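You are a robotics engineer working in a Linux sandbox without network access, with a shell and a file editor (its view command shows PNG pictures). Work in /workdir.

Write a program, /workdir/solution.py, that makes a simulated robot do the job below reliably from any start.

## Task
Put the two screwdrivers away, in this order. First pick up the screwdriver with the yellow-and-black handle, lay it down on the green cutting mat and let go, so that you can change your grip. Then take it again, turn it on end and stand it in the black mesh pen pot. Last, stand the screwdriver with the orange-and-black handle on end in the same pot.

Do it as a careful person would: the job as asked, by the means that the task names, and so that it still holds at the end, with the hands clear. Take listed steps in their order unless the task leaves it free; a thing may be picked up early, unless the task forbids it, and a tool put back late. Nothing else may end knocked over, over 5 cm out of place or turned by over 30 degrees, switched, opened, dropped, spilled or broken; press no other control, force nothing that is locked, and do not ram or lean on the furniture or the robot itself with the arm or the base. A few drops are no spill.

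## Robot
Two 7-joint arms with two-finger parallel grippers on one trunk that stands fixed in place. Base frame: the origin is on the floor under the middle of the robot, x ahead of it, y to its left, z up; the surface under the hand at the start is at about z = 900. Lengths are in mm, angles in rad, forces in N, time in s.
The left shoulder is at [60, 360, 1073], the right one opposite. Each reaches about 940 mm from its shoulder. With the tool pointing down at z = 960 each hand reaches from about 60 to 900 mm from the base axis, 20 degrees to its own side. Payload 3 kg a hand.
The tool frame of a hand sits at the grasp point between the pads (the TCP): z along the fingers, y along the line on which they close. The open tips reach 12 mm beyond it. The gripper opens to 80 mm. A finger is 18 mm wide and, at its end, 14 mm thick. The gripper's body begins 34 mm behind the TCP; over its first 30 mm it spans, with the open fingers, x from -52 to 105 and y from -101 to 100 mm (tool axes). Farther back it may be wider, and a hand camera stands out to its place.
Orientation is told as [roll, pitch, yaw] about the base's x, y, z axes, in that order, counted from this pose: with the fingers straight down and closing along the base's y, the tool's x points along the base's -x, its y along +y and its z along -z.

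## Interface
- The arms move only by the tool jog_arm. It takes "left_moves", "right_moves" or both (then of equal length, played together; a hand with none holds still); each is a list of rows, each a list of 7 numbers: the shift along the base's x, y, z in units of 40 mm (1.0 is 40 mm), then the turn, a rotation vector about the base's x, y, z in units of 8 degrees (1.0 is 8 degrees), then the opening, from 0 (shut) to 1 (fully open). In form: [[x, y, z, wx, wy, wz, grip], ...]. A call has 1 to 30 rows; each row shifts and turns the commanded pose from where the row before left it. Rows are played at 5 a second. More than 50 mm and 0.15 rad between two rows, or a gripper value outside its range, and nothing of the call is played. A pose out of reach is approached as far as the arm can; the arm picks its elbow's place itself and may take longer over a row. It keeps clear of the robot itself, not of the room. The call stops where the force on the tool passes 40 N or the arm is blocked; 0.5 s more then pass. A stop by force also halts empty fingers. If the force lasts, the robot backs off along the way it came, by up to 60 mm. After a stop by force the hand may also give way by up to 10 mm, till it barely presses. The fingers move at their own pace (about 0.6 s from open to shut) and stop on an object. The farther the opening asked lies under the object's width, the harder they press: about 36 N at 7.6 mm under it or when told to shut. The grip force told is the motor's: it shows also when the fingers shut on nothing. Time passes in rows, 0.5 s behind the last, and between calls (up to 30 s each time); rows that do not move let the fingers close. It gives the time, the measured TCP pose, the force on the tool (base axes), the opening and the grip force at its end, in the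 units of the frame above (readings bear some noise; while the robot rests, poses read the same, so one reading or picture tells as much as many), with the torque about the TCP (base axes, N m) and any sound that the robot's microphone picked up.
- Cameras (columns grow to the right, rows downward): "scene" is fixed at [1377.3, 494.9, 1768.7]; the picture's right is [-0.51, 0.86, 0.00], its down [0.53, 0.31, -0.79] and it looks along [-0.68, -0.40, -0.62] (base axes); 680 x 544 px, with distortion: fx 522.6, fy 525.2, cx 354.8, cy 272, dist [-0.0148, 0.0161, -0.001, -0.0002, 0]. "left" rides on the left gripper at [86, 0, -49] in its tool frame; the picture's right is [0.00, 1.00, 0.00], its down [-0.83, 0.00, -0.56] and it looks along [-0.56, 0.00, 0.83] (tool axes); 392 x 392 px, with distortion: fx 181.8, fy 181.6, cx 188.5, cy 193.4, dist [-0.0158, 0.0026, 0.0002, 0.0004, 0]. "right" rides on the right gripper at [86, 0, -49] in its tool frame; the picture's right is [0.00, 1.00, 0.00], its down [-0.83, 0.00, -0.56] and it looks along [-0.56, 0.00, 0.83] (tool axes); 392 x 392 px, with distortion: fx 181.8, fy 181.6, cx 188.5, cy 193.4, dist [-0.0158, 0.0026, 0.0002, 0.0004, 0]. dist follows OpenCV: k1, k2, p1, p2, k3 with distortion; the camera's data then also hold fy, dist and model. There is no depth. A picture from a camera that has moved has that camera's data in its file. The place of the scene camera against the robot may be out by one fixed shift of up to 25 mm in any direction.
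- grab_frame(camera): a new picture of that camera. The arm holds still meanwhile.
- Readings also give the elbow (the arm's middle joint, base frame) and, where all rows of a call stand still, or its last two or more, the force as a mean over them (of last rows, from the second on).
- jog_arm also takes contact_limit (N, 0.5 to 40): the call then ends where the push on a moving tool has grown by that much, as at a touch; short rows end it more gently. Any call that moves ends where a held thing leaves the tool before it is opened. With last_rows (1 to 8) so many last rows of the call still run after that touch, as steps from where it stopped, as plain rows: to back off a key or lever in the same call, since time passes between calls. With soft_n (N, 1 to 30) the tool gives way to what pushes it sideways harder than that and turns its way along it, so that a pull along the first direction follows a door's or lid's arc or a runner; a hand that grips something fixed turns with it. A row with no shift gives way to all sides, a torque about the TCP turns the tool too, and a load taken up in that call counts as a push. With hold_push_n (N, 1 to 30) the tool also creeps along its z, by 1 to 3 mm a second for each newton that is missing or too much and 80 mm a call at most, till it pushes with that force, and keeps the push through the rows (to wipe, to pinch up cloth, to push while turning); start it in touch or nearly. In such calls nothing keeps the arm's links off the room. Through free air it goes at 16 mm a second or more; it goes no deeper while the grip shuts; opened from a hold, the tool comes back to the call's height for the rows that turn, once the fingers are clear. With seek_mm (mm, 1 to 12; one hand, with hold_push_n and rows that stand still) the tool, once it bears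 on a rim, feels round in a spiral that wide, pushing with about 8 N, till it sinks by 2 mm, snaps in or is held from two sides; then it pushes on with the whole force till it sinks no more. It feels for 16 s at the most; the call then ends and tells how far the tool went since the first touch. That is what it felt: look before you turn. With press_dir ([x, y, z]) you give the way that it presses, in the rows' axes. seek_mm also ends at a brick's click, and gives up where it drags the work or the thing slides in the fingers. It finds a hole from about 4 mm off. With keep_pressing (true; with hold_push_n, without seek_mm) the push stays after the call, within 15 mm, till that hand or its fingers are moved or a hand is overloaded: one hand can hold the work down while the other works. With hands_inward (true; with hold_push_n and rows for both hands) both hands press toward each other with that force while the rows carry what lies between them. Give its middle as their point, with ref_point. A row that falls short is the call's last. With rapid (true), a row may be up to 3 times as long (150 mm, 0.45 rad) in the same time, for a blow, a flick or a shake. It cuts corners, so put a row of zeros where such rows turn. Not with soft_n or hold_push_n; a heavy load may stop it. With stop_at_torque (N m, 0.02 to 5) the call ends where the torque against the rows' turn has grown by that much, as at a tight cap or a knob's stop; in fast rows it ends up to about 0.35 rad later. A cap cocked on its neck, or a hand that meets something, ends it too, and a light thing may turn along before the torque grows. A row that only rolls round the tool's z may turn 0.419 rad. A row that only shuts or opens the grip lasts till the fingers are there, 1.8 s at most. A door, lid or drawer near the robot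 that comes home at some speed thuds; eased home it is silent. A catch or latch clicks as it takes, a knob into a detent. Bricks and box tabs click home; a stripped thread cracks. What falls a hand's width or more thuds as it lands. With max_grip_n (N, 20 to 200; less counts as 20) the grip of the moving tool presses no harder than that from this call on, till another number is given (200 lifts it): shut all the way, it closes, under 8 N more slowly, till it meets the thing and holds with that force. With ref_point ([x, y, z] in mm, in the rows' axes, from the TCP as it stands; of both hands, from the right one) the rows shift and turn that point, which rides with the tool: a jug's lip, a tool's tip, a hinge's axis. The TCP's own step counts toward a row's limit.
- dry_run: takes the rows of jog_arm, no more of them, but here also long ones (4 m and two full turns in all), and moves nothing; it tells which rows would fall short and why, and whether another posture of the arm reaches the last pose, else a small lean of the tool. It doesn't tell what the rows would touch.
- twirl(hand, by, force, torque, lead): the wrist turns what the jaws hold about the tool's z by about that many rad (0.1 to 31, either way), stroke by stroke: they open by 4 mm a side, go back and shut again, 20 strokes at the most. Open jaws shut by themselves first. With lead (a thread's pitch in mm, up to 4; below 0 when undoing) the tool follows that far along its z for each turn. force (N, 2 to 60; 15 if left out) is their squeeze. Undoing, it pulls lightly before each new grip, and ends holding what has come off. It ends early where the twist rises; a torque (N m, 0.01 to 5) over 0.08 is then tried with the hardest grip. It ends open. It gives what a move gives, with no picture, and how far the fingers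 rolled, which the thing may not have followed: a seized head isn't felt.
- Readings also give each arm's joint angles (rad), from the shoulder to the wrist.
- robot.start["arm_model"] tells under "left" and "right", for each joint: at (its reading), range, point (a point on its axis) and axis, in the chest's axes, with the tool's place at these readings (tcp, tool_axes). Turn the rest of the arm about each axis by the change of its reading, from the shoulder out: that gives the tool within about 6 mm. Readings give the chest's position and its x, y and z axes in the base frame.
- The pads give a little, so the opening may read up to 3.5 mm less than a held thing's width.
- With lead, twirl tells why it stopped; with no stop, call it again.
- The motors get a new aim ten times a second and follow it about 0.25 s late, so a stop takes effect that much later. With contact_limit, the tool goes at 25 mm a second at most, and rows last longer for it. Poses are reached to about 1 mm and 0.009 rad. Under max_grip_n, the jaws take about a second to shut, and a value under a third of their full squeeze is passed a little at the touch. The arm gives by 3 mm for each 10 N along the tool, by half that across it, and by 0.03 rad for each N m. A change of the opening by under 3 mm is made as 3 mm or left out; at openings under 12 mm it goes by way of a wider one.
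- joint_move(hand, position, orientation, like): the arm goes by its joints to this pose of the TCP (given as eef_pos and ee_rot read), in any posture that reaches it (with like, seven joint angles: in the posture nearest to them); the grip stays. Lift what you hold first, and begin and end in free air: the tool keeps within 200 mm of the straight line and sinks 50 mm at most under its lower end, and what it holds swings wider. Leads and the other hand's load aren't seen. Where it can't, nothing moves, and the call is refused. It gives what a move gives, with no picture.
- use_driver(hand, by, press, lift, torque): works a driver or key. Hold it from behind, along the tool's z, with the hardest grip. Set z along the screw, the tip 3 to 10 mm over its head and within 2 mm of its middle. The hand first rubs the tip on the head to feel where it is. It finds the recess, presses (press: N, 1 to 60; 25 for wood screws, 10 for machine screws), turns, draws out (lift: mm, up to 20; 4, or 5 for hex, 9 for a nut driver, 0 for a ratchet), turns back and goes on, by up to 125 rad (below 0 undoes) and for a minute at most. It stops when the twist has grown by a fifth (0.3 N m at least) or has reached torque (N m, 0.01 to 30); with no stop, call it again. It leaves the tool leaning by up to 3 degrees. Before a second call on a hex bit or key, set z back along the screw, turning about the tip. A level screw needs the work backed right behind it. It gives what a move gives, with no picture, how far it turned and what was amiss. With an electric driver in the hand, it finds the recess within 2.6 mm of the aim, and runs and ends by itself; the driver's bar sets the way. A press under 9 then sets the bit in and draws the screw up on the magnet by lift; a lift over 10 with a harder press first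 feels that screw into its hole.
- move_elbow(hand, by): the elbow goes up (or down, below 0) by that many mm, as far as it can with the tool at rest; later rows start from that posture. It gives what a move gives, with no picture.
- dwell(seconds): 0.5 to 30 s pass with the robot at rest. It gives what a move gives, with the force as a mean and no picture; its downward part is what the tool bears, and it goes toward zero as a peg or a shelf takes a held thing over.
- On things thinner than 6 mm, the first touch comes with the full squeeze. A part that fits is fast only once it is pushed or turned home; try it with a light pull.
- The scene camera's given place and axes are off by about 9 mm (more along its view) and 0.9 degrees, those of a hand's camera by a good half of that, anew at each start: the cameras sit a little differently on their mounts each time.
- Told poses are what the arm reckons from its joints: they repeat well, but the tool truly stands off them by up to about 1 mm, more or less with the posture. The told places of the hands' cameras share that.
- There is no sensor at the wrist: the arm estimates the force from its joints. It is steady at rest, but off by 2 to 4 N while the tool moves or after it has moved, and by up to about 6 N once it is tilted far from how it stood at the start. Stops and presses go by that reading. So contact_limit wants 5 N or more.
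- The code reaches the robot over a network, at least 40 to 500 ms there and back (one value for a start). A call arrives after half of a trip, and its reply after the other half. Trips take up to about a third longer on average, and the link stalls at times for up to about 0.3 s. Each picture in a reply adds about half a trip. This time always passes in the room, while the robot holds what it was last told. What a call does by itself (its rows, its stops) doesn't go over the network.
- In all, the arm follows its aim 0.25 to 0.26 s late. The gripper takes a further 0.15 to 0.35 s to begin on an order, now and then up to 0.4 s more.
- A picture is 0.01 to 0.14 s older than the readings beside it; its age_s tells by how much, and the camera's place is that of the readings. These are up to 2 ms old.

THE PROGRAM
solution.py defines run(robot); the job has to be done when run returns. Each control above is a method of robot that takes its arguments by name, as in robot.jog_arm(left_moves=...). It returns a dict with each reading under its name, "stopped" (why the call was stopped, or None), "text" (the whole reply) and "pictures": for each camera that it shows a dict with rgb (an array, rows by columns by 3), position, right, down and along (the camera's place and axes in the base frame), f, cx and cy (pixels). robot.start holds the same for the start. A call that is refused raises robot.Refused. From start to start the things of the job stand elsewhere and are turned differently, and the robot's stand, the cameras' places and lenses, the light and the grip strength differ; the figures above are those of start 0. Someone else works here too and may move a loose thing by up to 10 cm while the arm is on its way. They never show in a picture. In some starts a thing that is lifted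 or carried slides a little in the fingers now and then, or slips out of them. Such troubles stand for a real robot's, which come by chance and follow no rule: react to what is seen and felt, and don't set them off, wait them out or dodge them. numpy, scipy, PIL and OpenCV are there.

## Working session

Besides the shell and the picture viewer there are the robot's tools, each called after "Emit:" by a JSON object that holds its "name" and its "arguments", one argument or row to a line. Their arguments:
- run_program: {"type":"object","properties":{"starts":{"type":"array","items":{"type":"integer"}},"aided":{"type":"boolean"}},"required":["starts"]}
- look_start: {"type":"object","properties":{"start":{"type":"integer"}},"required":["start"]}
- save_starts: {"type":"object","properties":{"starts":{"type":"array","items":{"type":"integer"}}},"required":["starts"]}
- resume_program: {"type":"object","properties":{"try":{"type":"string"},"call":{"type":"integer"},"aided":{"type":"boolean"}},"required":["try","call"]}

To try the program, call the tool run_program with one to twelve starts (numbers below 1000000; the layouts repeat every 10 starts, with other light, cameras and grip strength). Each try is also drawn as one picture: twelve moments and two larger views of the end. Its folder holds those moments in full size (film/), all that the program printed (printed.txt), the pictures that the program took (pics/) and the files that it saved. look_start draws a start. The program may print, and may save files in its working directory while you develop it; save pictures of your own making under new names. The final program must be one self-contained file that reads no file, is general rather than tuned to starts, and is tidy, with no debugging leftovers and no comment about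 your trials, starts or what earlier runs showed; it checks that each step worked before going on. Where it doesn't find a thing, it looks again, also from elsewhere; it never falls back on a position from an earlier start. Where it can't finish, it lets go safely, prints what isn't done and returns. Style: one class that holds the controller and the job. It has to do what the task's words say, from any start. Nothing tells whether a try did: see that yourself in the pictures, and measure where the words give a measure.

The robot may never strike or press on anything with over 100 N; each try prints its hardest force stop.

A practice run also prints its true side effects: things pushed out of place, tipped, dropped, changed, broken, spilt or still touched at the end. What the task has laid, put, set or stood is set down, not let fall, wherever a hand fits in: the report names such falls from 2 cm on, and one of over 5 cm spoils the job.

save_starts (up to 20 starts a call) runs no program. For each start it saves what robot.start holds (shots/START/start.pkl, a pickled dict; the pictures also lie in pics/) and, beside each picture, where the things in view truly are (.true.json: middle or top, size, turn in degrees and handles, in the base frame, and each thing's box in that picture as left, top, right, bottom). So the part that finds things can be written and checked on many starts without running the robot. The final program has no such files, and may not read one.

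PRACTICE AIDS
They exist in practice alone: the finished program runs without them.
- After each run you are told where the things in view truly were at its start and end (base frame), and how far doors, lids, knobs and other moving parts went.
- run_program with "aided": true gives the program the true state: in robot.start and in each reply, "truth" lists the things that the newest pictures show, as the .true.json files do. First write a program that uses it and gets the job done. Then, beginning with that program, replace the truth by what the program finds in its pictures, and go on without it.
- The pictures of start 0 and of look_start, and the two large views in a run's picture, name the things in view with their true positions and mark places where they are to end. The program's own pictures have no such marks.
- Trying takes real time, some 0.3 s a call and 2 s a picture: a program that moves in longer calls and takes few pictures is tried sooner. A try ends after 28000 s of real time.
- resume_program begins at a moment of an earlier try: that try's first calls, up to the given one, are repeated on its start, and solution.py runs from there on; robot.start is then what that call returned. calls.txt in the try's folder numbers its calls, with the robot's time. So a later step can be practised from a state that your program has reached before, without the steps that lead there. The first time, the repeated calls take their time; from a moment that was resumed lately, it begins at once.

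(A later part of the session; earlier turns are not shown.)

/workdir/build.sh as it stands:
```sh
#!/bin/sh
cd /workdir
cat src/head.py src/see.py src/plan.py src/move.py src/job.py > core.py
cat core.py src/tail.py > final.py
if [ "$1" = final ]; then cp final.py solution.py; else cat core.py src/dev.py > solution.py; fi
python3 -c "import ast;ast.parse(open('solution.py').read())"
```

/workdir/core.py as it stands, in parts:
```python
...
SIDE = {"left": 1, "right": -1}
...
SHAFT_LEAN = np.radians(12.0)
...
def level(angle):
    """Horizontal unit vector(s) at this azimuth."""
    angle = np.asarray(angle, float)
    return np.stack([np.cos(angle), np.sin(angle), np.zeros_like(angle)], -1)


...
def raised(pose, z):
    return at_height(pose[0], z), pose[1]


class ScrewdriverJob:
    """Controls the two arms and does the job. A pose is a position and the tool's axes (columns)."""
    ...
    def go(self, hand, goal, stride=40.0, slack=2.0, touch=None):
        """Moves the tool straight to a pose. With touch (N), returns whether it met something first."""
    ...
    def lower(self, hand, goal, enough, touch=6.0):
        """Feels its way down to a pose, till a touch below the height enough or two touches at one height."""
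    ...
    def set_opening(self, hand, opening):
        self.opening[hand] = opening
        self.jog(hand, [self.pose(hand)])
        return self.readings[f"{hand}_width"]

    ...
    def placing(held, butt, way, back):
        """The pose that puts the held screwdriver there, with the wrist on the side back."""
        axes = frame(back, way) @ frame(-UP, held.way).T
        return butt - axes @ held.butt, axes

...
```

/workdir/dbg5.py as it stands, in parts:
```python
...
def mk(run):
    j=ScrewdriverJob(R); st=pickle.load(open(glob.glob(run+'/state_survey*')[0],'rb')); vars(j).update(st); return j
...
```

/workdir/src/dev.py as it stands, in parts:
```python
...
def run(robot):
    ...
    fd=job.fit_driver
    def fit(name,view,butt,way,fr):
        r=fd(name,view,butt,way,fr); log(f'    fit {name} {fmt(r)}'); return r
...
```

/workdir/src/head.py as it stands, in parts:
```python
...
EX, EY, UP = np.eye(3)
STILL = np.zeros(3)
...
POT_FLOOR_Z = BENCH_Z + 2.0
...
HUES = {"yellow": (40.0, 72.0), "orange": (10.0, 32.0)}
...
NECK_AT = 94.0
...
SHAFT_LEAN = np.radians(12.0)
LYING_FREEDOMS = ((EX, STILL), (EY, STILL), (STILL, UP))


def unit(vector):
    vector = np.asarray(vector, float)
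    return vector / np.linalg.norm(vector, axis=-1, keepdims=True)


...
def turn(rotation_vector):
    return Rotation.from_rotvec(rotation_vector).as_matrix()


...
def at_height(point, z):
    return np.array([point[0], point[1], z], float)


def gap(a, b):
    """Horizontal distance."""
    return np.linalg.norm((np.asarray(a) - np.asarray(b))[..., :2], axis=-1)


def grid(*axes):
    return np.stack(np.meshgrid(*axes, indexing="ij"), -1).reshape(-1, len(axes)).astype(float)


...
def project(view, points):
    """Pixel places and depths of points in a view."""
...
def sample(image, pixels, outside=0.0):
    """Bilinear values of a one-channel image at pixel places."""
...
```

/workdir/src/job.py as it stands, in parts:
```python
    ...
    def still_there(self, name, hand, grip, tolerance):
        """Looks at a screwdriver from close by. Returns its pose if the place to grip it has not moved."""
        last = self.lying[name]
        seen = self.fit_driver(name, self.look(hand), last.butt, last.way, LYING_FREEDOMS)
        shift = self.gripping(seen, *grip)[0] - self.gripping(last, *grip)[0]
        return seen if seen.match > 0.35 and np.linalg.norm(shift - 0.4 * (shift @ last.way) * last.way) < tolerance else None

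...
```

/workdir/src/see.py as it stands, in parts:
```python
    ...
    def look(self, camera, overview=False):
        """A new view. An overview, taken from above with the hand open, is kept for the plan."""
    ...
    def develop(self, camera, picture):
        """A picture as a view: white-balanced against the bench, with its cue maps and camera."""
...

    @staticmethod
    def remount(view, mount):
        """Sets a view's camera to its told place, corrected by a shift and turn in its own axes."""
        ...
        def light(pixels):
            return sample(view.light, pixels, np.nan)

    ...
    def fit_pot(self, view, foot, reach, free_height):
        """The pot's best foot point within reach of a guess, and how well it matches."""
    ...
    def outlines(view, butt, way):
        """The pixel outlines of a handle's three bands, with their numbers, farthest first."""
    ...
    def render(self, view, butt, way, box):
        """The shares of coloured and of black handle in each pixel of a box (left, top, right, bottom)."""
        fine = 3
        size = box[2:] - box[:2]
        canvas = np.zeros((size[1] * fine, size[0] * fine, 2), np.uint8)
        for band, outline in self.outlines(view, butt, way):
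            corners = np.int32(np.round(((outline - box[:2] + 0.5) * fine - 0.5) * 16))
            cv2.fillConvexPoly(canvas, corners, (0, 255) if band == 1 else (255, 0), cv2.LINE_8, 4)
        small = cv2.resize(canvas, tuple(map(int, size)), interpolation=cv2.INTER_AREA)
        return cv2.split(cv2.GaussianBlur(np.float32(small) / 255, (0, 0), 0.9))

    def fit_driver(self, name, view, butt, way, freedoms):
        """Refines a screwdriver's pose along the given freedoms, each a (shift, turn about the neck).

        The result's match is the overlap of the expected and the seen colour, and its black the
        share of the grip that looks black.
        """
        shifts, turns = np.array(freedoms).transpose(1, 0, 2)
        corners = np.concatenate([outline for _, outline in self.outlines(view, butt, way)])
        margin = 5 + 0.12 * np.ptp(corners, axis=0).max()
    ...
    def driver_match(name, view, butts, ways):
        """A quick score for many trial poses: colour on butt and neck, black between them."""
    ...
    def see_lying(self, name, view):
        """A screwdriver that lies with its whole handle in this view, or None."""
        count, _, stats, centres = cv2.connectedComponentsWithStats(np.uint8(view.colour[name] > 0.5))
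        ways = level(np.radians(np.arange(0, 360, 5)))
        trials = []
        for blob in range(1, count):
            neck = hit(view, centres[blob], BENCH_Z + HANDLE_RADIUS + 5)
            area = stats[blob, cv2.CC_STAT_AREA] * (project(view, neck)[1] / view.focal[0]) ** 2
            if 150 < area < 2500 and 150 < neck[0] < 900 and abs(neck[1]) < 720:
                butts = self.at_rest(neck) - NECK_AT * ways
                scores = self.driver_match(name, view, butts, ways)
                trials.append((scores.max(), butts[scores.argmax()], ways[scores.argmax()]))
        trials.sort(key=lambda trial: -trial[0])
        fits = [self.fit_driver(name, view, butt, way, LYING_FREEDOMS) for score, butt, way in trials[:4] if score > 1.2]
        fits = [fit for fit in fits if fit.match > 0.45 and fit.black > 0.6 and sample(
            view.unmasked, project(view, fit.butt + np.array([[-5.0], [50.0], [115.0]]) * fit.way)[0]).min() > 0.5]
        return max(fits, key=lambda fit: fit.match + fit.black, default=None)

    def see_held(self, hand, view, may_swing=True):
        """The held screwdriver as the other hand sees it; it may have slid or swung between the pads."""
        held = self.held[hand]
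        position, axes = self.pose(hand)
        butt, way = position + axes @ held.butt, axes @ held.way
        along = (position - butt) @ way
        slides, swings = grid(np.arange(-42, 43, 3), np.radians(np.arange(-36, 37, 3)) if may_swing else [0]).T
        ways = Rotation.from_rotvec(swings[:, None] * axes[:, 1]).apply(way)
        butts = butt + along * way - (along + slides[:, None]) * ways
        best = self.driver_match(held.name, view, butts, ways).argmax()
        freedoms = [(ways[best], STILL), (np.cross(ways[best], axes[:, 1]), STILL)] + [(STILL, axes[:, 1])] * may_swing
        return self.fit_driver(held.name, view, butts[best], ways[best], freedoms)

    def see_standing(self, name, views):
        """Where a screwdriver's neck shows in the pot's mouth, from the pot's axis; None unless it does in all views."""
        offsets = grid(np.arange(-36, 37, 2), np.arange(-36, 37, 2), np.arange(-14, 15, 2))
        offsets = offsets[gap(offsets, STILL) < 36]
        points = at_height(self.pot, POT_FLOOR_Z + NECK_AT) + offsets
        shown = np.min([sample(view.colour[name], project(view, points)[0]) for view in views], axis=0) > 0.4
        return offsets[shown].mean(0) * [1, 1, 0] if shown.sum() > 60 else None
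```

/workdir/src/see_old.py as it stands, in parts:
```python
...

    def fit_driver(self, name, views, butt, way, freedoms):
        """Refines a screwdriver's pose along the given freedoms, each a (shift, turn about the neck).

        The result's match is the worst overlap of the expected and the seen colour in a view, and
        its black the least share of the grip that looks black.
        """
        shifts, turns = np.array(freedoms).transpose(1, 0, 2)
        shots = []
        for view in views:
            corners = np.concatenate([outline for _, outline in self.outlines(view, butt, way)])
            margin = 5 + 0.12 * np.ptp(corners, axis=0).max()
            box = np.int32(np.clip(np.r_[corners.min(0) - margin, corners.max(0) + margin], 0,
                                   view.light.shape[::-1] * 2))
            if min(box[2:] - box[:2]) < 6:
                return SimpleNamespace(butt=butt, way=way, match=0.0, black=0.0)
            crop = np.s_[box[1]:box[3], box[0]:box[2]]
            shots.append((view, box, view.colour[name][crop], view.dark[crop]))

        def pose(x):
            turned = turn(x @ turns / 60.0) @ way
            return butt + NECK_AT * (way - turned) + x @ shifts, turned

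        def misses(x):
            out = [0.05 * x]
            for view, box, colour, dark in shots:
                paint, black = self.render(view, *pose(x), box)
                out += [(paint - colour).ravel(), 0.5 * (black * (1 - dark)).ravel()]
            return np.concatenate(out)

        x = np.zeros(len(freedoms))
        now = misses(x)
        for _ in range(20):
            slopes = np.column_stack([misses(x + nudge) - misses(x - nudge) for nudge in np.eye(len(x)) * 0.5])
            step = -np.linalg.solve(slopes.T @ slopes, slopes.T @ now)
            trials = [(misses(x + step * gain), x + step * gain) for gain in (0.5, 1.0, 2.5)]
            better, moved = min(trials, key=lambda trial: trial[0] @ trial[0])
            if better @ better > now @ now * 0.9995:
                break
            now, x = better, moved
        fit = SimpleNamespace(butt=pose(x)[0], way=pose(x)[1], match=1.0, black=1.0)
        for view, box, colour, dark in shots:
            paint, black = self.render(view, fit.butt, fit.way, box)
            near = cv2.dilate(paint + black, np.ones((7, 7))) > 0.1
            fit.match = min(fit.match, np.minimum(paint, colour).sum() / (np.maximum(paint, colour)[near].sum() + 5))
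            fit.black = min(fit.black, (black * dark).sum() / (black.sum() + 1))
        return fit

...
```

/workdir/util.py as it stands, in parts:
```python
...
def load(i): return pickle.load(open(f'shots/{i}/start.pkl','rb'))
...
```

View /workdir/view/m.png

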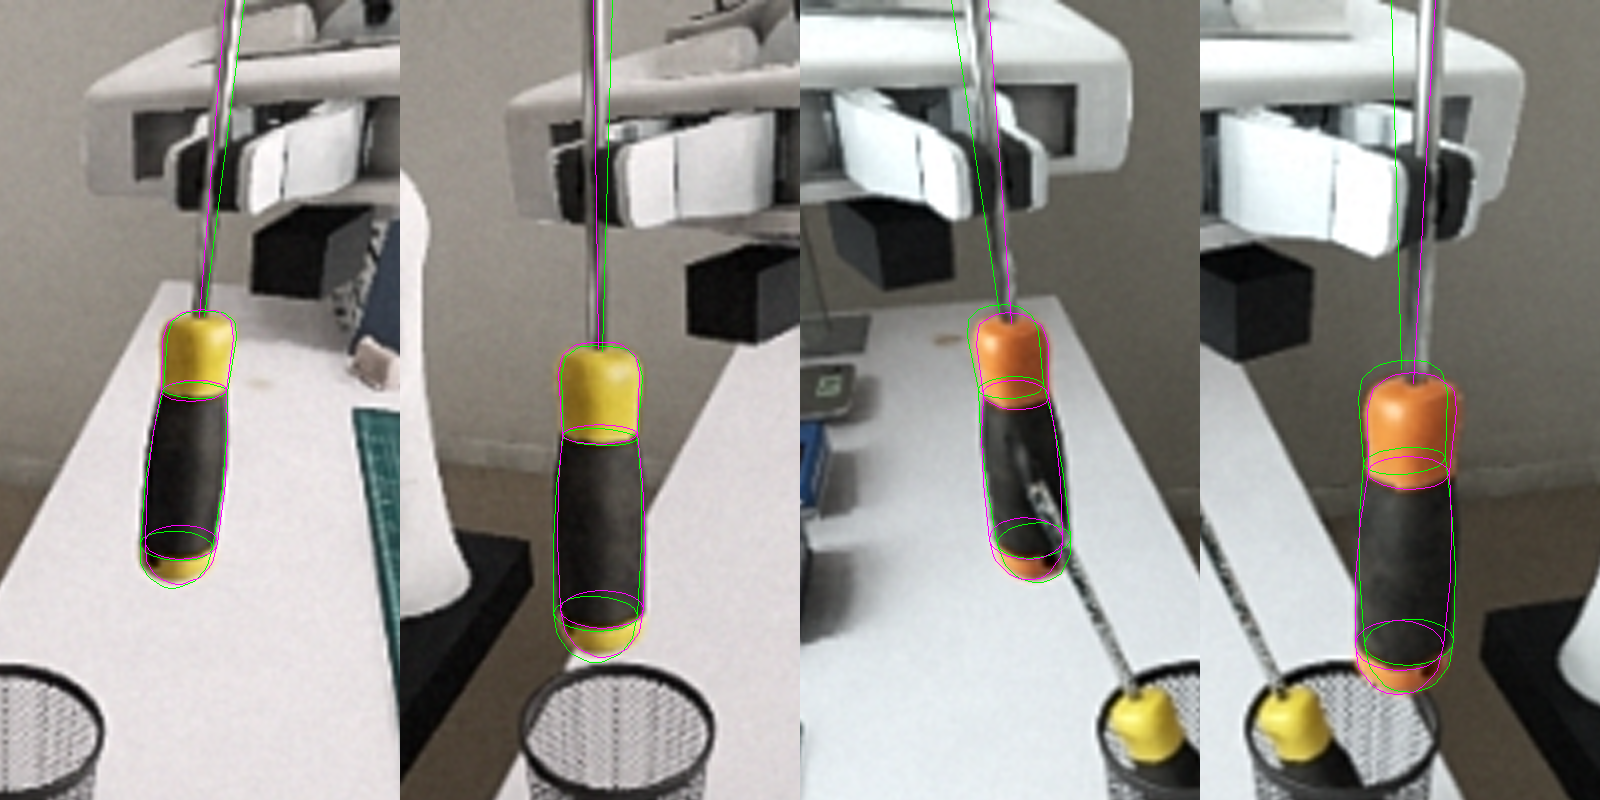

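```bash
cd /workdir && cat > dbg6.py <<'EOF'
import pickle,glob,sys,re,numpy as np
TN={'yellow':'flat screwdriver','orange':'cross screwdriver','pot':'pen pot'}
for run in sys.argv[1:]:
    print(run); last={}
    for f in sorted(glob.glob(run+'/v*.pkl')):
        T={t['name']:t for t in pickle.load(open(f,'rb')).get('truth',[])}
        if 'pen pot' not in T: continue
        p=np.array(T['pen pot']['centre'])
        for n in ('yellow','orange'):
            t=T.get(TN[n])
            if t and t['centre'][2]>950 and t['foot_top_z'][0]<1000:
                c=np.array(t['centre'])-p; h=np.array(t['handles'][0])-p
                s=f"{n} centre {c[:2]} z {t['centre'][2]} handle {h[:2]} yaw {t['yaw']} tilt {t['tilt']} ft {t['foot_top_z']} pot {p[:2]}"
                if last.get(n)!=s: print('  ',f.split('/')[-1],s)
                last[n]=s
EOF
python3 dbg6.py runs/002_start0 runs/003_start0 runs/004_start4 runs/006_start4 runs/007_start{0,1,2,3,6}
```

```text
runs/002_start0
runs/003_start0
   v05_left_in.pkl yellow centre [ 35. -24.] z 1103.0 handle [ 39. -27.] yaw 141.0 tilt 86 ft [995.0, 1211.0] pot [ 391. -111.]
   v06_right_obs_in.pkl yellow centre [ 39. -26.] z 1084.0 handle [ 43. -29.] yaw 143.0 tilt 86 ft [976.0, 1192.0] pot [ 391. -111.]
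   v13_right_in.pkl orange centre [ 6. 20.] z 1010.0 handle [11. 41.] yaw -105.0 tilt 69 ft [909.0, 1111.0] pot [ 391. -111.]
   v14_left_obs_in.pkl orange centre [ 6. 22.] z 1003.0 handle [12. 42.] yaw -105.0 tilt 68 ft [902.0, 1103.0] pot [ 391. -111.]
   v15_right_open.pkl orange centre [ 9. 30.] z 1004.0 handle [20. 70.] yaw -107.0 tilt 44 ft [922.0, 1086.0] pot [ 391. -111.]
runs/004_start4
   v05_left_in.pkl yellow centre [-12.  23.] z 1059.0 handle [-9. 16.] yaw 121.0 tilt 93 ft [950.0, 1168.0] pot [ 355. -115.]
   v06_left_floor.pkl yellow centre [-11.  22.] z 1010.0 handle [-9. 15.] yaw 118.0 tilt 94 ft [902.0, 1119.0] pot [ 355. -115.]
   v07_left_open.pkl yellow centre [-10.  23.] z 1010.0 handle [-8. 16.] yaw 111.0 tilt 94 ft [901.0, 1119.0] pot [ 355. -115.]
   v13_right_in.pkl yellow centre [-10.  22.] z 1010.0 handle [-8. 15.] yaw 111.0 tilt 94 ft [901.0, 1119.0] pot [ 355. -115.]
   v13_right_in.pkl orange centre [ 11. -19.] z 1074.0 handle [ 11. -17.] yaw -84.0 tilt 91 ft [972.0, 1177.0] pot [ 355. -115.]
   v14_right_floor.pkl orange centre [ 12. -19.] z 1006.0 handle [ 11. -17.] yaw -61.0 tilt 91 ft [903.0, 1108.0] pot [ 355. -115.]
   v15_right_open.pkl orange centre [ 12. -19.] z 1006.0 handle [ 11. -17.] yaw -52.0 tilt 91 ft [903.0, 1108.0] pot [ 355. -115.]
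runs/006_start4
   v18_right.pkl yellow centre [-9. 24.] z 1011.0 handle [-9. 15.] yaw 94.0 tilt 97 ft [901.0, 1120.0] pot [ 353. -114.]
   v19_left.pkl yellow centre [-14.  21.] z 1010.0 handle [-11.  14.] yaw 116.0 tilt 95 ft [901.0, 1119.0] pot [ 353. -114.]
   v29_left.pkl orange centre [ 15. -19.] z 1006.0 handle [ 12. -14.] yaw -58.0 tilt 96 ft [902.0, 1109.0] pot [ 353. -114.]
   v30_left.pkl orange centre [ 13. -16.] z 1005.0 handle [ 11. -13.] yaw -59.0 tilt 93 ft [903.0, 1108.0] pot [ 353. -114.]
runs/007_start0
   v24_right.pkl yellow centre [-11.  24.] z 1011.0 handle [-10.  15.] yaw 101.0 tilt 97 ft [902.0, 1120.0] pot [ 391. -110.]
   v25_left.pkl yellow centre [-16.  19.] z 1010.0 handle [-12.  13.] yaw 125.0 tilt 94 ft [901.0, 1119.0] pot [ 391. -110.]
   v33_left.pkl orange centre [ 17. -19.] z 1006.0 handle [ 13. -13.] yaw -58.0 tilt 97 ft [902.0, 1109.0] pot [ 391. -110.]
   v34_left.pkl orange centre [ 14. -15.] z 1005.0 handle [ 12. -12.] yaw -65.0 tilt 93 ft [903.0, 1108.0] pot [ 391. -110.]
runs/007_start1
   v19_right.pkl yellow centre [-11.  22.] z 1010.0 handle [-10.  15.] yaw 99.0 tilt 95 ft [902.0, 1119.0] pot [364.  94.]
   v20_left.pkl yellow centre [-12.  21.] z 1010.0 handle [-10.  14.] yaw 108.0 tilt 94 ft [901.0, 1119.0] pot [364.  94.]
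   v31_left.pkl orange centre [ 16. -24.] z 1006.0 handle [ 11. -16.] yaw -58.0 tilt 98 ft [902.0, 1109.0] pot [364.  94.]
   v32_left.pkl yellow centre [-12.  21.] z 1010.0 handle [-10.  14.] yaw 108.0 tilt 94 ft [902.0, 1119.0] pot [364.  94.]
   v32_left.pkl orange centre [ 11. -17.] z 1005.0 handle [  9. -13.] yaw -61.0 tilt 93 ft [903.0, 1108.0] pot [364.  94.]
runs/007_start2
   v34_right.pkl yellow centre [-9. 25.] z 1011.0 handle [-8. 16.] yaw 95.0 tilt 98 ft [902.0, 1120.0] pot [447.  81.]
   v35_left.pkl yellow centre [ 22. -14.] z 1006.0 handle [ 6. -1.] yaw -39.0 tilt 84 ft [899.0, 1114.0] pot [447.  81.]
   v41_left.pkl yellow centre [ 25. -11.] z 1006.0 handle [7. 0.] yaw -33.0 tilt 86 ft [899.0, 1113.0] pot [447.  81.]
   v43_left.pkl yellow centre [ 25. -10.] z 1006.0 handle [7. 1.] yaw -31.0 tilt 87 ft [899.0, 1113.0] pot [447.  81.]
   v43_left.pkl orange centre [-15.  13.] z 1076.0 handle [-15.  16.] yaw -85.0 tilt 92 ft [973.0, 1179.0] pot [447.  81.]
   v46_left.pkl yellow centre [26. -9.] z 1005.0 handle [6. 2.] yaw -30.0 tilt 87 ft [899.0, 1111.0] pot [447.  81.]
   v46_left.pkl orange centre [-12.  11.] z 1072.0 handle [-12.  14.] yaw -81.0 tilt 93 ft [969.0, 1175.0] pot [447.  81.]
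   v47_left.pkl yellow centre [26. -9.] z 1005.0 handle [6. 2.] yaw -30.0 tilt 87 ft [899.0, 1111.0] pot [446.  81.]
   v49_left.pkl yellow centre [26. -9.] z 1004.0 handle [5. 3.] yaw -30.0 tilt 87 ft [898.0, 1109.0] pot [446.  81.]
   v49_left.pkl orange centre [-10.  10.] z 1069.0 handle [-12.  15.] yaw -71.0 tilt 95 ft [966.0, 1173.0] pot [446.  81.]
   v50_right.pkl yellow centre [26. -9.] z 1004.0 handle [5. 3.] yaw -31.0 tilt 87 ft [898.0, 1109.0] pot [445.  82.]
   v56_left.pkl yellow centre [27. -9.] z 1003.0 handle [5. 2.] yaw -30.0 tilt 87 ft [898.0, 1109.0] pot [444.  83.]
   v56_left.pkl orange centre [-14.  12.] z 1075.0 handle [-15.  16.] yaw -76.0 tilt 93 ft [972.0, 1178.0] pot [444.  83.]
   v57_left.pkl yellow centre [ 27. -10.] z 1003.0 handle [5. 2.] yaw -30.0 tilt 87 ft [898.0, 1108.0] pot [444.  83.]
   v59_left.pkl yellow centre [28. -9.] z 1003.0 handle [6. 3.] yaw -30.0 tilt 89 ft [898.0, 1107.0] pot [442.  83.]
   v59_left.pkl orange centre [-10.  11.] z 1063.0 handle [-12.  15.] yaw -65.0 tilt 94 ft [960.0, 1166.0] pot [442.  83.]
   v60_left.pkl yellow centre [28. -9.] z 1000.0 handle [3. 5.] yaw -31.0 tilt 87 ft [897.0, 1103.0] pot [439.  85.]
   v62_left.pkl yellow centre [ 27. -11.] z 1000.0 handle [3. 5.] yaw -35.0 tilt 88 ft [897.0, 1102.0] pot [440.  82.]
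   v62_left.pkl orange centre [-10.  11.] z 1064.0 handle [-13.  16.] yaw -59.0 tilt 95 ft [961.0, 1167.0] pot [440.  82.]
   v63_right.pkl yellow centre [ 27. -11.] z 1000.0 handle [3. 5.] yaw -36.0 tilt 88 ft [897.0, 1102.0] pot [440.  82.]
   v69_left.pkl yellow centre [ 26. -14.] z 998.0 handle [1. 4.] yaw -37.0 tilt 87 ft [897.0, 1099.0] pot [439.  83.]
   v69_left.pkl orange centre [-14.  12.] z 1075.0 handle [-16.  16.] yaw -67.0 tilt 93 ft [972.0, 1178.0] pot [439.  83.]
   v72_left.pkl yellow centre [ 25. -16.] z 998.0 handle [1. 4.] yaw -41.0 tilt 87 ft [897.0, 1099.0] pot [439.  81.]
   v72_left.pkl orange centre [-13.  12.] z 1065.0 handle [-14.  15.] yaw -68.0 tilt 93 ft [962.0, 1168.0] pot [439.  81.]
   v75_left.pkl yellow centre [ 25. -15.] z 999.0 handle [2. 4.] yaw -41.0 tilt 88 ft [897.0, 1101.0] pot [440.  80.]
   v75_left.pkl orange centre [-11.  11.] z 1063.0 handle [-14.  16.] yaw -64.0 tilt 95 ft [959.0, 1166.0] pot [440.  80.]
   v76_right.pkl yellow centre [ 25. -17.] z 998.0 handle [1. 4.] yaw -43.0 tilt 87 ft [897.0, 1099.0] pot [438.  83.]
   v80_left.pkl yellow centre [ 25. -16.] z 998.0 handle [1. 5.] yaw -41.0 tilt 88 ft [897.0, 1099.0] pot [439.  83.]
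   v82_left.pkl yellow centre [ 24. -17.] z 997.0 handle [1. 4.] yaw -43.0 tilt 87 ft [897.0, 1098.0] pot [436.  84.]
   v82_left.pkl orange centre [-12.  13.] z 1075.0 handle [-15.  18.] yaw -59.0 tilt 95 ft [972.0, 1178.0] pot [436.  84.]
   v83_left.pkl yellow centre [ 24. -17.] z 997.0 handle [0. 4.] yaw -43.0 tilt 87 ft [897.0, 1098.0] pot [436.  85.]
   v85_left.pkl yellow centre [ 23. -17.] z 999.0 handle [1. 4.] yaw -44.0 tilt 88 ft [897.0, 1100.0] pot [436.  82.]
   v85_left.pkl orange centre [-12.  13.] z 1063.0 handle [-14.  16.] yaw -53.0 tilt 93 ft [961.0, 1166.0] pot [436.  82.]
runs/007_start3
   v21_right.pkl yellow centre [-12.  23.] z 1011.0 handle [-11.  14.] yaw 96.0 tilt 97 ft [901.0, 1120.0] pot [472.  27.]
   v22_left.pkl yellow centre [-15.  19.] z 1010.0 handle [-13.  12.] yaw 114.0 tilt 94 ft [901.0, 1119.0] pot [472.  27.]
   v34_left.pkl orange centre [ 14. -12.] z 1006.0 handle [ 15. -13.] yaw 140.0 tilt 91 ft [904.0, 1108.0] pot [472.  27.]
   v35_left.pkl orange centre [11. -8.] z 1005.0 handle [ 14. -11.] yaw 129.0 tilt 93 ft [903.0, 1108.0] pot [472.  27.]
runs/007_start6
   v18_right.pkl yellow centre [-10.  25.] z 1011.0 handle [-10.  15.] yaw 91.0 tilt 98 ft [901.0, 1120.0] pot [437. -84.]
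   v19_left.pkl yellow centre [ 24. -11.] z 1005.0 handle [ 5. -1.] yaw -30.0 tilt 89 ft [899.0, 1111.0] pot [437. -84.]
   v27_left.pkl yellow centre [ 25. -15.] z 1000.0 handle [2. 3.] yaw -39.0 tilt 89 ft [898.0, 1101.0] pot [430. -81.]
   v27_left.pkl orange centre [-10.   8.] z 1061.0 handle [-13.  15.] yaw -70.0 tilt 97 ft [957.0, 1165.0] pot [430. -81.]
   v28_left.pkl yellow centre [ 24. -19.] z 1065.0 handle [1. 3.] yaw -45.0 tilt 86 ft [965.0, 1166.0] pot [428. -78.]
   v29_left.pkl yellow centre [ -1. -29.] z 996.0 handle [-1.  3.] yaw -92.0 tilt 86 ft [896.0, 1096.0] pot [ 517. -356.]
   v31_left.pkl yellow centre [ 5. -7.] z 1007.0 handle [ 2. 10.] yaw -81.0 tilt 90 ft [900.0, 1115.0] pot [ 517. -356.]
   v32_left.pkl yellow centre [ -7. -28.] z 998.0 handle [-2.  3.] yaw -100.0 tilt 91 ft [898.0, 1099.0] pot [ 517. -356.]
   v34_left.pkl yellow centre [ -7. -28.] z 998.0 handle [-1.  3.] yaw -102.0 tilt 91 ft [898.0, 1098.0] pot [ 516. -358.]
   v34_left.pkl orange centre [-12.   9.] z 1071.0 handle [-14.  14.] yaw -63.0 tilt 95 ft [968.0, 1174.0] pot [ 516. -358.]
   v35_left.pkl yellow centre [ -7. -27.] z 997.0 handle [-1.  4.] yaw -103.0 tilt 89 ft [897.0, 1098.0] pot [ 515. -358.]
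   v37_left.pkl yellow centre [ -9. -27.] z 997.0 handle [0. 4.] yaw -107.0 tilt 87 ft [897.0, 1098.0] pot [ 513. -361.]
   v37_left.pkl orange centre [-8. 10.] z 1066.0 handle [-11.  17.] yaw -65.0 tilt 97 ft [962.0, 1170.0] pot [ 513. -361.]
```

```bash
cd /workdir && cp -r src src_bak1 && python3 - <<'EOF'
import re
s=open('src/see.py').read()
a=s.index('    def fit_driver('); b=s.index('    @staticmethod\n    def driver_match')
s=s[:a]+'''    def fit_driver(self, name, views, butt, way, freedoms):
        """Refines a screwdriver's pose along the given freedoms, each a (shift, turn about the neck).

        The result's match is the overlap of the expected and the seen colour, and its black the
        share of the grip that looks black.
        """
        shifts, turns = np.array(freedoms).transpose(1, 0, 2)
        patches = []
        for view in views:
            corners = np.concatenate([outline for _, outline in self.outlines(view, butt, way)])
            margin = 5 + 0.12 * np.ptp(corners, axis=0).max()
            box = np.int32(np.clip(np.r_[corners.min(0) - margin, corners.max(0) + margin], 0, view.light.shape[::-1] * 2))
            if min(box[2:] - box[:2]) < 6:
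                return SimpleNamespace(butt=butt, way=way, match=0.0, black=0.0)
            patches.append((view, box, np.s_[box[1]:box[3], box[0]:box[2]]))
        colour = np.concatenate([view.colour[name][cut].ravel() for view, _, cut in patches])
        dark = np.concatenate([view.dark[cut].ravel() for view, _, cut in patches])

        def pose(x):
            turned = turn(x @ turns / 60.0) @ way
            return butt + NECK_AT * (way - turned) + x @ shifts, turned

        def pictures(x):
            return [self.render(view, *pose(x), box) for view, box, _ in patches]

        def misses(x):
            paint, black = np.concatenate([picture.reshape(-1, 2) for picture in pictures(x)]).T
            return np.concatenate([0.05 * x, paint - colour, 0.5 * black * (1 - dark)])

        x = np.zeros(len(freedoms))
        now = misses(x)
        for _ in range(20):
            slopes = np.column_stack([misses(x + nudge) - misses(x - nudge) for nudge in np.eye(len(x)) * 0.5])
            step = -np.linalg.solve(slopes.T @ slopes, slopes.T @ now)
            trials = [(misses(x + step * gain), x + step * gain) for gain in (0.5, 1.0, 2.5)]
            better, moved = min(trials, key=lambda trial: trial[0] @ trial[0])
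            if better @ better > now @ now * 0.9995:
                break
            now, x = better, moved
        butt, way = pose(x)
        paint, black = np.concatenate([picture.reshape(-1, 2) for picture in pictures(x)]).T
        near = np.concatenate([cv2.dilate(picture.sum(2), np.ones((7, 7))).ravel() for picture in pictures(x)]) > 0.1
        return SimpleNamespace(
            butt=butt, way=way,
            match=np.minimum(paint, colour).sum() / (np.maximum(paint, colour)[near].sum() + 5),
            black=(black * dark).sum() / (black.sum() + 1))

'''+s[b:]
s=s.replace("return cv2.split(cv2.GaussianBlur(np.float32(small) / 255, (0, 0), 0.9))","return cv2.GaussianBlur(np.float32(small) / 255, (0, 0), 0.9)")
s=s.replace("self.fit_driver(name, view, butt, way, LYING_FREEDOMS)","self.fit_driver(name, [view], butt, way, LYING_FREEDOMS)")
s=s.replace("self.fit_driver(held.name, view, butts","self.fit_driver(held.name, [view], butts")
a=s.index('    def see_standing(')
s=s[:a]+'''    def see_standing(self, name, views):
        """A screwdriver whose neck all these views show in the pot's mouth, or None."""
        offsets = grid(np.arange(-36, 37, 2), np.arange(-36, 37, 2), np.arange(-16, 15, 2))
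        necks = at_height(self.pot, POT_FLOOR_Z + NECK_AT) + offsets[gap(offsets, STILL) < 36]
        shown = np.min([sample(view.colour[name], project(view, necks)[0]) for view in views], axis=0) > 0.4
        if shown.sum() < 60:
            return None
        neck = necks[shown].mean(0)
        offsets = grid(np.arange(-24, 25, 2), np.arange(-24, 25, 2), [0])
        butts = at_height(self.pot, POT_FLOOR_Z) + offsets[gap(offsets, STILL) < 25]
        ways = unit(neck - butts)
        best = sum(self.driver_match(name, view, butts, ways) for view in views).argmax()
        return self.fit_driver(name, views, neck - NECK_AT * ways[best], ways[best], STANDING_FREEDOMS)
'''
open('src/see.py','w').write(s)
s=open('src/head.py').read()
s=s.replace("LYING_FREEDOMS = ((EX, STILL), (EY, STILL), (STILL, UP))\n","LYING_FREEDOMS = ((EX, STILL), (EY, STILL), (STILL, UP))\nSTANDING_FREEDOMS = ((EX, STILL), (EY, STILL), (UP, STILL), (STILL, EX), (STILL, EY))\n")
open('src/head.py','w').write(s)
s=open('src/job.py').read()
s=s.replace("self.fit_driver(name, self.look(hand), last.butt","self.fit_driver(name, [self.look(hand)], last.butt")
open('src/job.py','w').write(s)
EOF
./build.sh; cat > dbg7.py <<'EOF'
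from dbg5 import *
ims=[]
for run,pairs in {'006_start4':(19,30),'007_start0':(25,34),'007_start1':(20,32),'007_start3':(22,35),'007_start2':(35,),'007_start6':(19,)}.items():
    j=mk('runs/'+run)
    for k in pairs:
        rs=[pickle.load(open(glob.glob(f'runs/{run}/v{k+i:02d}_*')[0],'rb')) for i in (0,1)]
        vs=[j.develop(*list(r['pictures'].items())[0]) for r in rs]
        T={t['name']:t for t in rs[0]['truth']}; tp=at_height(T['pen pot']['centre'],900)
        j.pot=tp; ps=[j.fit_pot(v,tp,8,False) for v in vs]
        print(run,k,'pot err',[(np.round(p.foot-tp,1)[:2].tolist(),round(p.match,2)) for p in ps])
        fits=[]
        for n in HUES:
            s=j.see_standing(n,vs)
            if s:
                fits.append(s); t=T[TN[n]]
                print('   ',n,'butt',np.round(s.butt-tp,1),'neck',np.round(s.butt+94*s.way-tp,1),'lean',np.round(np.degrees(s.way[:2]),1),'m %.2f %.2f'%(s.match,s.black),'| centre fit',np.round(s.butt+(t['size'][0]/2+1)*s.way-tp,1),'true',np.array(t['centre'])-tp,'yaw',t['yaw'])
        if k==pairs[-1]:
          for r,v in zip(rs,vs):
            S=4; im=cv2.resize(list(r['pictures'].values())[0]['rgb'][...,::-1],None,fx=S,fy=S,interpolation=cv2.INTER_CUBIC)
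            for s in fits:
                for _,o in j.outlines(v,s.butt,s.way): cv2.polylines(im,[np.int32((o+.5)*S)],True,(255,0,255),1)
                p=project(v,s.butt+np.array([[106],[214]])*s.way)[0]; cv2.line(im,tuple(np.int32((p[0]+.5)*S)),tuple(np.int32((p[1]+.5)*S)),(255,0,255),1)
            c=np.int32(project(v,tp+100*UP)[0]*S); x0=max(c[0]-170,0); y0=max(c[1]-340,0)
            crop=np.zeros((640,340,3),np.uint8); q=im[y0:y0+640,x0:x0+340]; crop[:q.shape[0],:q.shape[1]]=q; ims.append(crop)
cv2.imwrite('view/m.png',np.vstack([np.hstack(ims[:6]),np.hstack(ims[6:])]))
EOF
python3 dbg7.py
```

```text
006_start4 19 pot err [([-1.9, 1.9], np.float32(0.61)), ([-2.1, 1.3], np.float32(0.63))]
    yellow butt [-7.9 11.8  2.7] neck [-16.1  17.8  96.1] lean [-5.   3.6] m 0.78 0.94 | centre fit [-17.3  18.7 110. ] true [-14.  21. 110.] yaw 116.0
006_start4 30 pot err [([-1.5, 1.9], np.float32(0.53)), ([-1.3, 0.3], np.float32(0.63))]
    yellow butt [-11.4  13.7   0.9] neck [-17.   15.4  94.7] lean [-3.4  1. ] m 0.60 0.69 | centre fit [-17.8  15.6 108.7] true [-14.  21. 110.] yaw 116.0
    orange butt [  9.4 -10.5  -0.5] neck [  9.4 -10.8  93.5] lean [ 0.  -0.2] m 0.71 0.97 | centre fit [  9.4 -10.8 102.5] true [ 13. -16. 105.] yaw -59.0
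007_start0 25 pot err [([-0.2, 0.8], np.float32(0.64)), ([-0.7, 0.5], np.float32(0.6))]
    yellow butt [-6.2 10.9  2.1] neck [-15.3  15.1  95.6] lean [-5.6  2.5] m 0.78 0.94 | centre fit [-16.7  15.7 109.5] true [-16.  19. 110.] yaw 125.0
007_start0 34 pot err [([1.0, 0.2], np.float32(0.57)), ([-0.3, 0.8], np.float32(0.53))]
    yellow butt [-4.7 10.9  2.9] neck [-15.6  13.9  96.2] lean [-6.6  1.8] m 0.61 0.80 | centre fit [-17.2  14.3 110.1] true [-16.  19. 110.] yaw 125.0
    orange butt [14.1 -9.3  1.3] neck [ 12.3 -10.   95.3] lean [-1.1 -0.4] m 0.67 0.97 | centre fit [ 12.1 -10.  104.3] true [ 14. -15. 105.] yaw -65.0
007_start1 20 pot err [([-0.2, -1.9], np.float32(0.45)), ([0.0, -0.5], np.float32(0.5))]
    yellow butt [-5.8 10.   3.2] neck [-13.7  15.5  96.7] lean [-4.8  3.3] m 0.79 0.93 | centre fit [-14.9  16.3 110.6] true [-12.  21. 110.] yaw 108.0
007_start1 32 pot err [([0.2, -2.3], np.float32(0.42)), ([0.3, 0.0], np.float32(0.46))]
    yellow butt [-5.5  8.4  3.2] neck [-12.4  15.5  96.7] lean [-4.2  4.3] m 0.54 0.67 | centre fit [-13.4  16.6 110.6] true [-12.  21. 110.] yaw 108.0
    orange butt [ 11.  -13.    1.8] neck [  9.8 -13.6  95.8] lean [-0.7 -0.4] m 0.71 0.96 | centre fit [  9.7 -13.7 104.8] true [ 11. -17. 105.] yaw -61.0
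007_start3 22 pot err [([0.8, -1.1], np.float32(0.64)), ([1.0, -0.3], np.float32(0.69))]
    yellow butt [-6.7  8.6  3.1] neck [-14.6  14.   96.6] lean [-4.8  3.3] m 0.80 0.92 | centre fit [-15.8  14.8 110.5] true [-15.  19. 110.] yaw 114.0
007_start3 35 pot err [([1.1, -0.5], np.float32(0.55)), ([1.1, 0.2], np.float32(0.68))]
    yellow butt [-6.   6.7  3.3] neck [-14.3  13.8  96.7] lean [-5.1  4.3] m 0.73 0.71 | centre fit [-15.6  14.8 110.6] true [-15.  19. 110.] yaw 114.0
    orange butt [15.3 -9.6  0.7] neck [ 14.8 -10.3  94.7] lean [-0.3 -0.4] m 0.76 0.96 | centre fit [ 14.7 -10.3 103.7] true [ 11.  -8. 105.] yaw 129.0
007_start2 35 pot err [([0.5, 0.5], np.float32(0.63)), ([0.0, -0.5], np.float32(0.66))]
    yellow butt [-6.3 12.7  4.7] neck [ 17.6 -12.4  92.1] lean [ 14.6 -15.3] m 0.76 0.94 | centre fit [ 21.2 -16.1 105.1] true [ 22. -14. 106.] yaw -39.0
007_start6 19 pot err [([0.8, 1.9], np.float32(0.49)), ([-1.1, 0.6], np.float32(0.62))]
    yellow butt [-7.4 12.4  3.9] neck [18.4 -9.6 91.5] lean [ 15.8 -13.4] m 0.72 0.93 | centre fit [ 22.3 -12.8 104.6] true [ 24. -11. 105.] yaw -30.0
```

View /workdir/view/m.png

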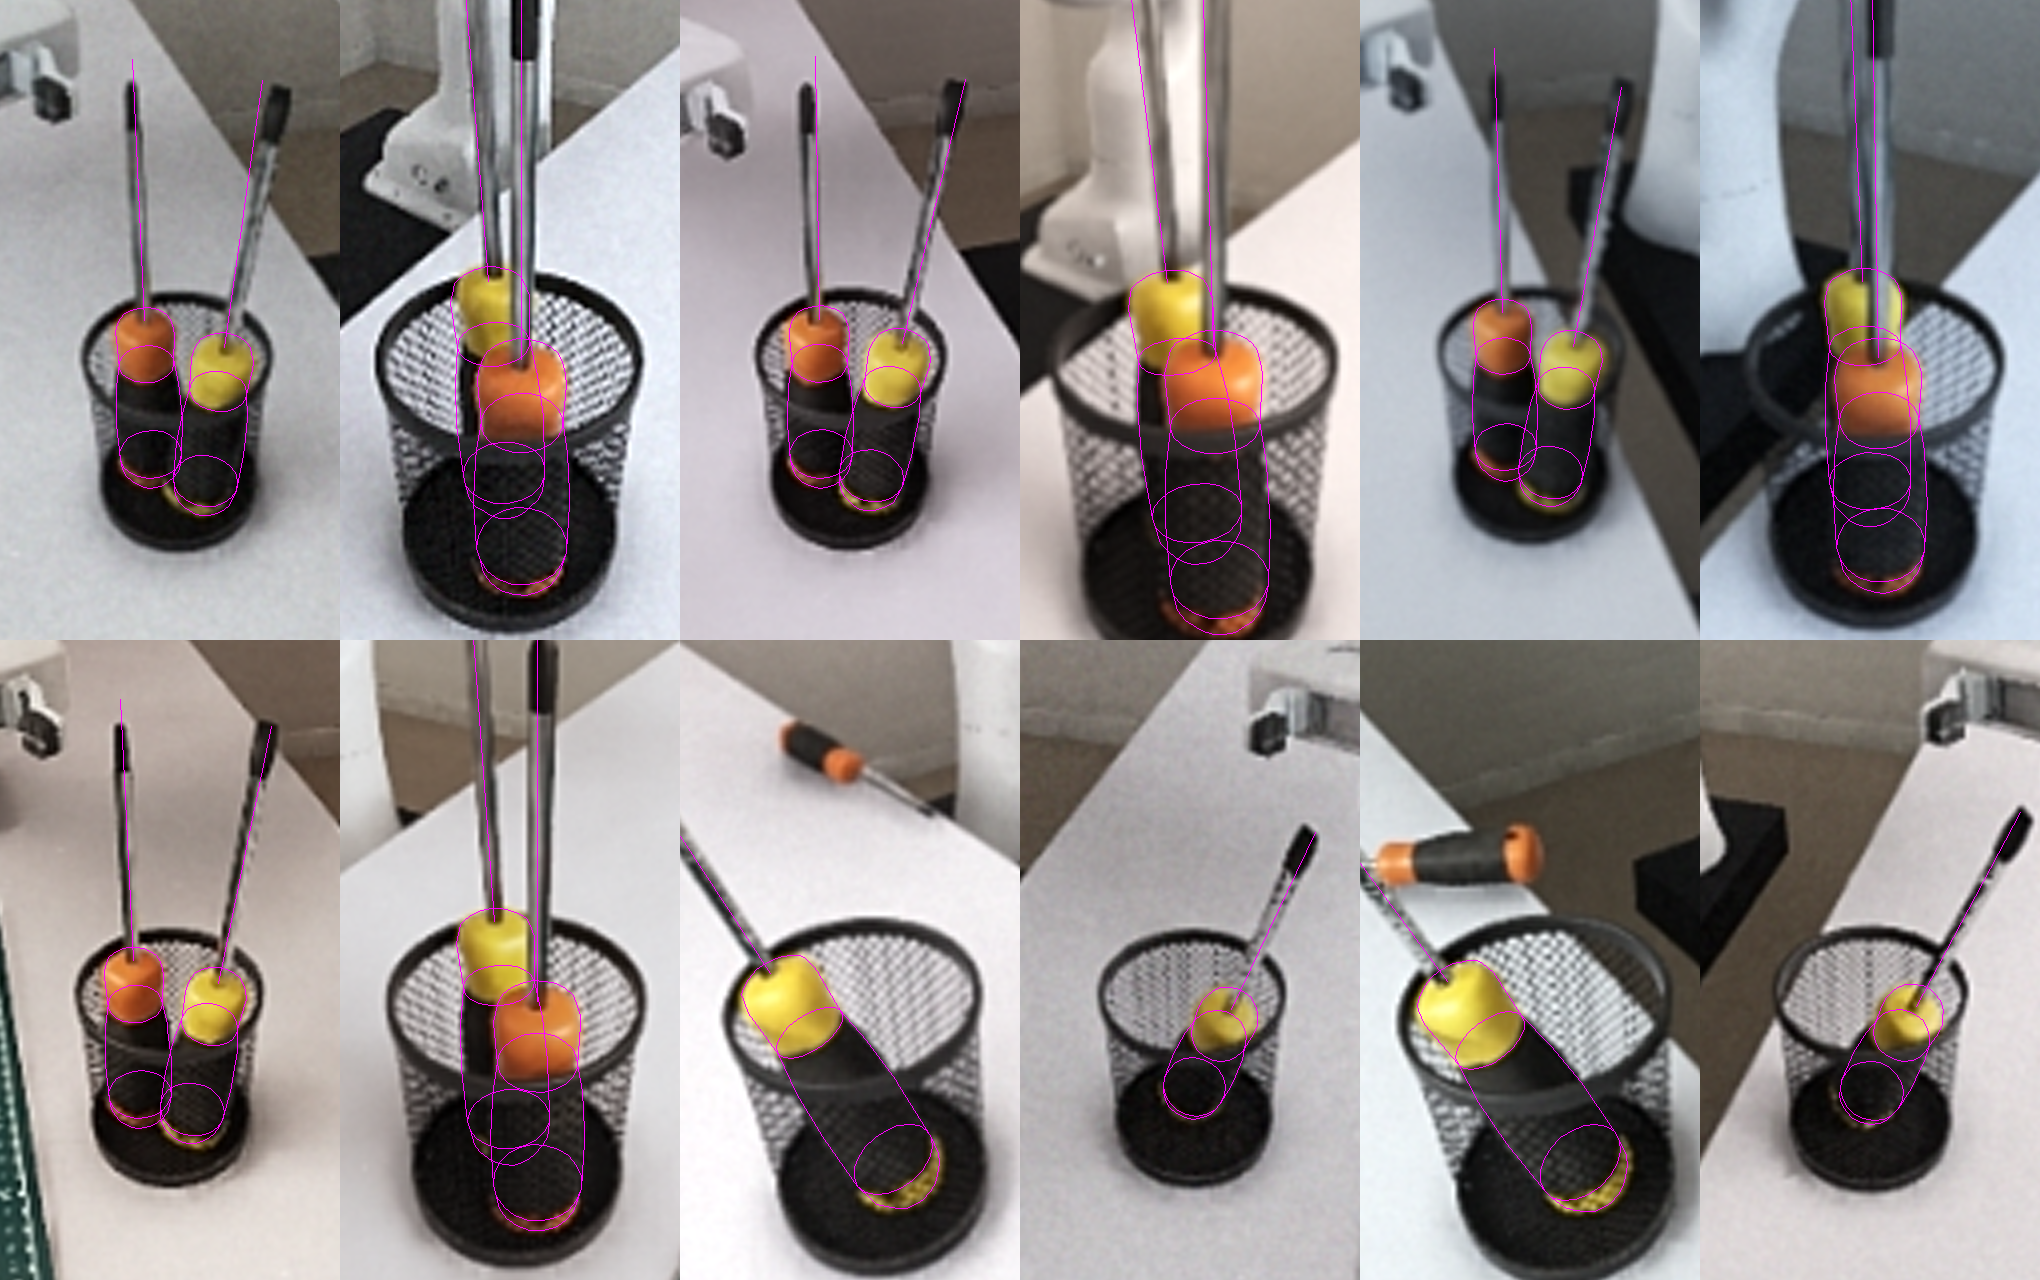

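```bash
cd /workdir && sed -i 's/def fit(name,view,butt,way,fr)/def fit(name,view,butt,way,fr)/' src/dev.py && python3 - <<'EOF'
import pickle,glob,numpy as np
st=pickle.load(open(glob.glob('runs/007_start6/state_survey*')[0],'rb'))
core=open('core.py').read()
exp='''
def run(robot):
    job=ScrewdriverJob(robot)
    job.mount={k:np.array(v) for k,v in %r.items()}
    job.pot=np.array([436.,-83.5,900.]); job.opening['left']=0.0
    hand='left'; back=level(np.radians(60.)); side=np.cross(UP,back)
    p,a=job.pose(hand)
    job.held[hand]=held=SimpleNamespace(name='yellow',butt=a.T@(np.array([428.6,-75,902.])-p),way=a.T@unit([-0.03,0.12,0.99]),by_shaft=True)
    for lb,ls in ((0,0),(3,0),(-3,0),(0,3),(0,-3),(4.5,0),(-4.5,0),(0,4.5),(0,-4.5)):
        way=unit(UP+np.radians(lb)*back+np.radians(ls)*side)
        job.go(hand,raised(job.pose(hand),job.pose(hand)[0][2]+8),stride=5.,slack=1.)
        goal=job.placing(held,at_height(job.pot,POT_FLOOR_Z+10),way,back)
        job.go(hand,goal,stride=5.,slack=1.)
        stop=job.lower(hand,raised(goal,goal[0][2]-20),goal[0][2]-4)
        p,a=job.pose(hand); print('lean',lb,ls,'butt z',(p+a@held.butt)[2].round(1),'F',job.readings['left_ft_force'])
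        job.held[hand]=None
        for o in (0.2,0.45): job.set_opening(hand,o)
        job.go(hand,(p-100*a[:,2],a),stride=15.,slack=5.); job.set_opening(hand,1.0)
        vs=[job.look(h) for h in SIDE]; s=job.see_standing('yellow',vs)
        print('   rest butt',(s.butt-job.pot).round(1),'lean back/side',np.degrees([s.way@back,s.way@side]).round(1),round(s.match,2))
        wt=np.array([np.cos(SHAFT_LEAN),0,-np.sin(SHAFT_LEAN)])
        held=SimpleNamespace(name='yellow',butt=-155*wt,way=wt,by_shaft=True)
        g=job.placing(held,s.butt,s.way,back)
        job.opening[hand]=0.45
        job.go(hand,(g[0]-70*g[1][:,2],g[1]),stride=15.); job.go(hand,g,stride=15.,slack=1.)
        print('   width',job.set_opening(hand,0.0)); job.held[hand]=held
''' % {k:v.tolist() for k,v in st['mount'].items()}
open('solution.py','w').write(core+exp)
EOF
sed -n 52,60p runs/007_start6/calls.txt | cut -c1-150
```

```text
52 91.1 s grab_frame
53 93.2 s jog_arm
54 93.3 s grab_frame
55 99.9 s jog_arm
56 100.0 s grab_frame
57 101.1 s jog_arm
58 102.3 s jog_arm
59 104.2 s jog_arm
60 106.1 s jog_arm
```

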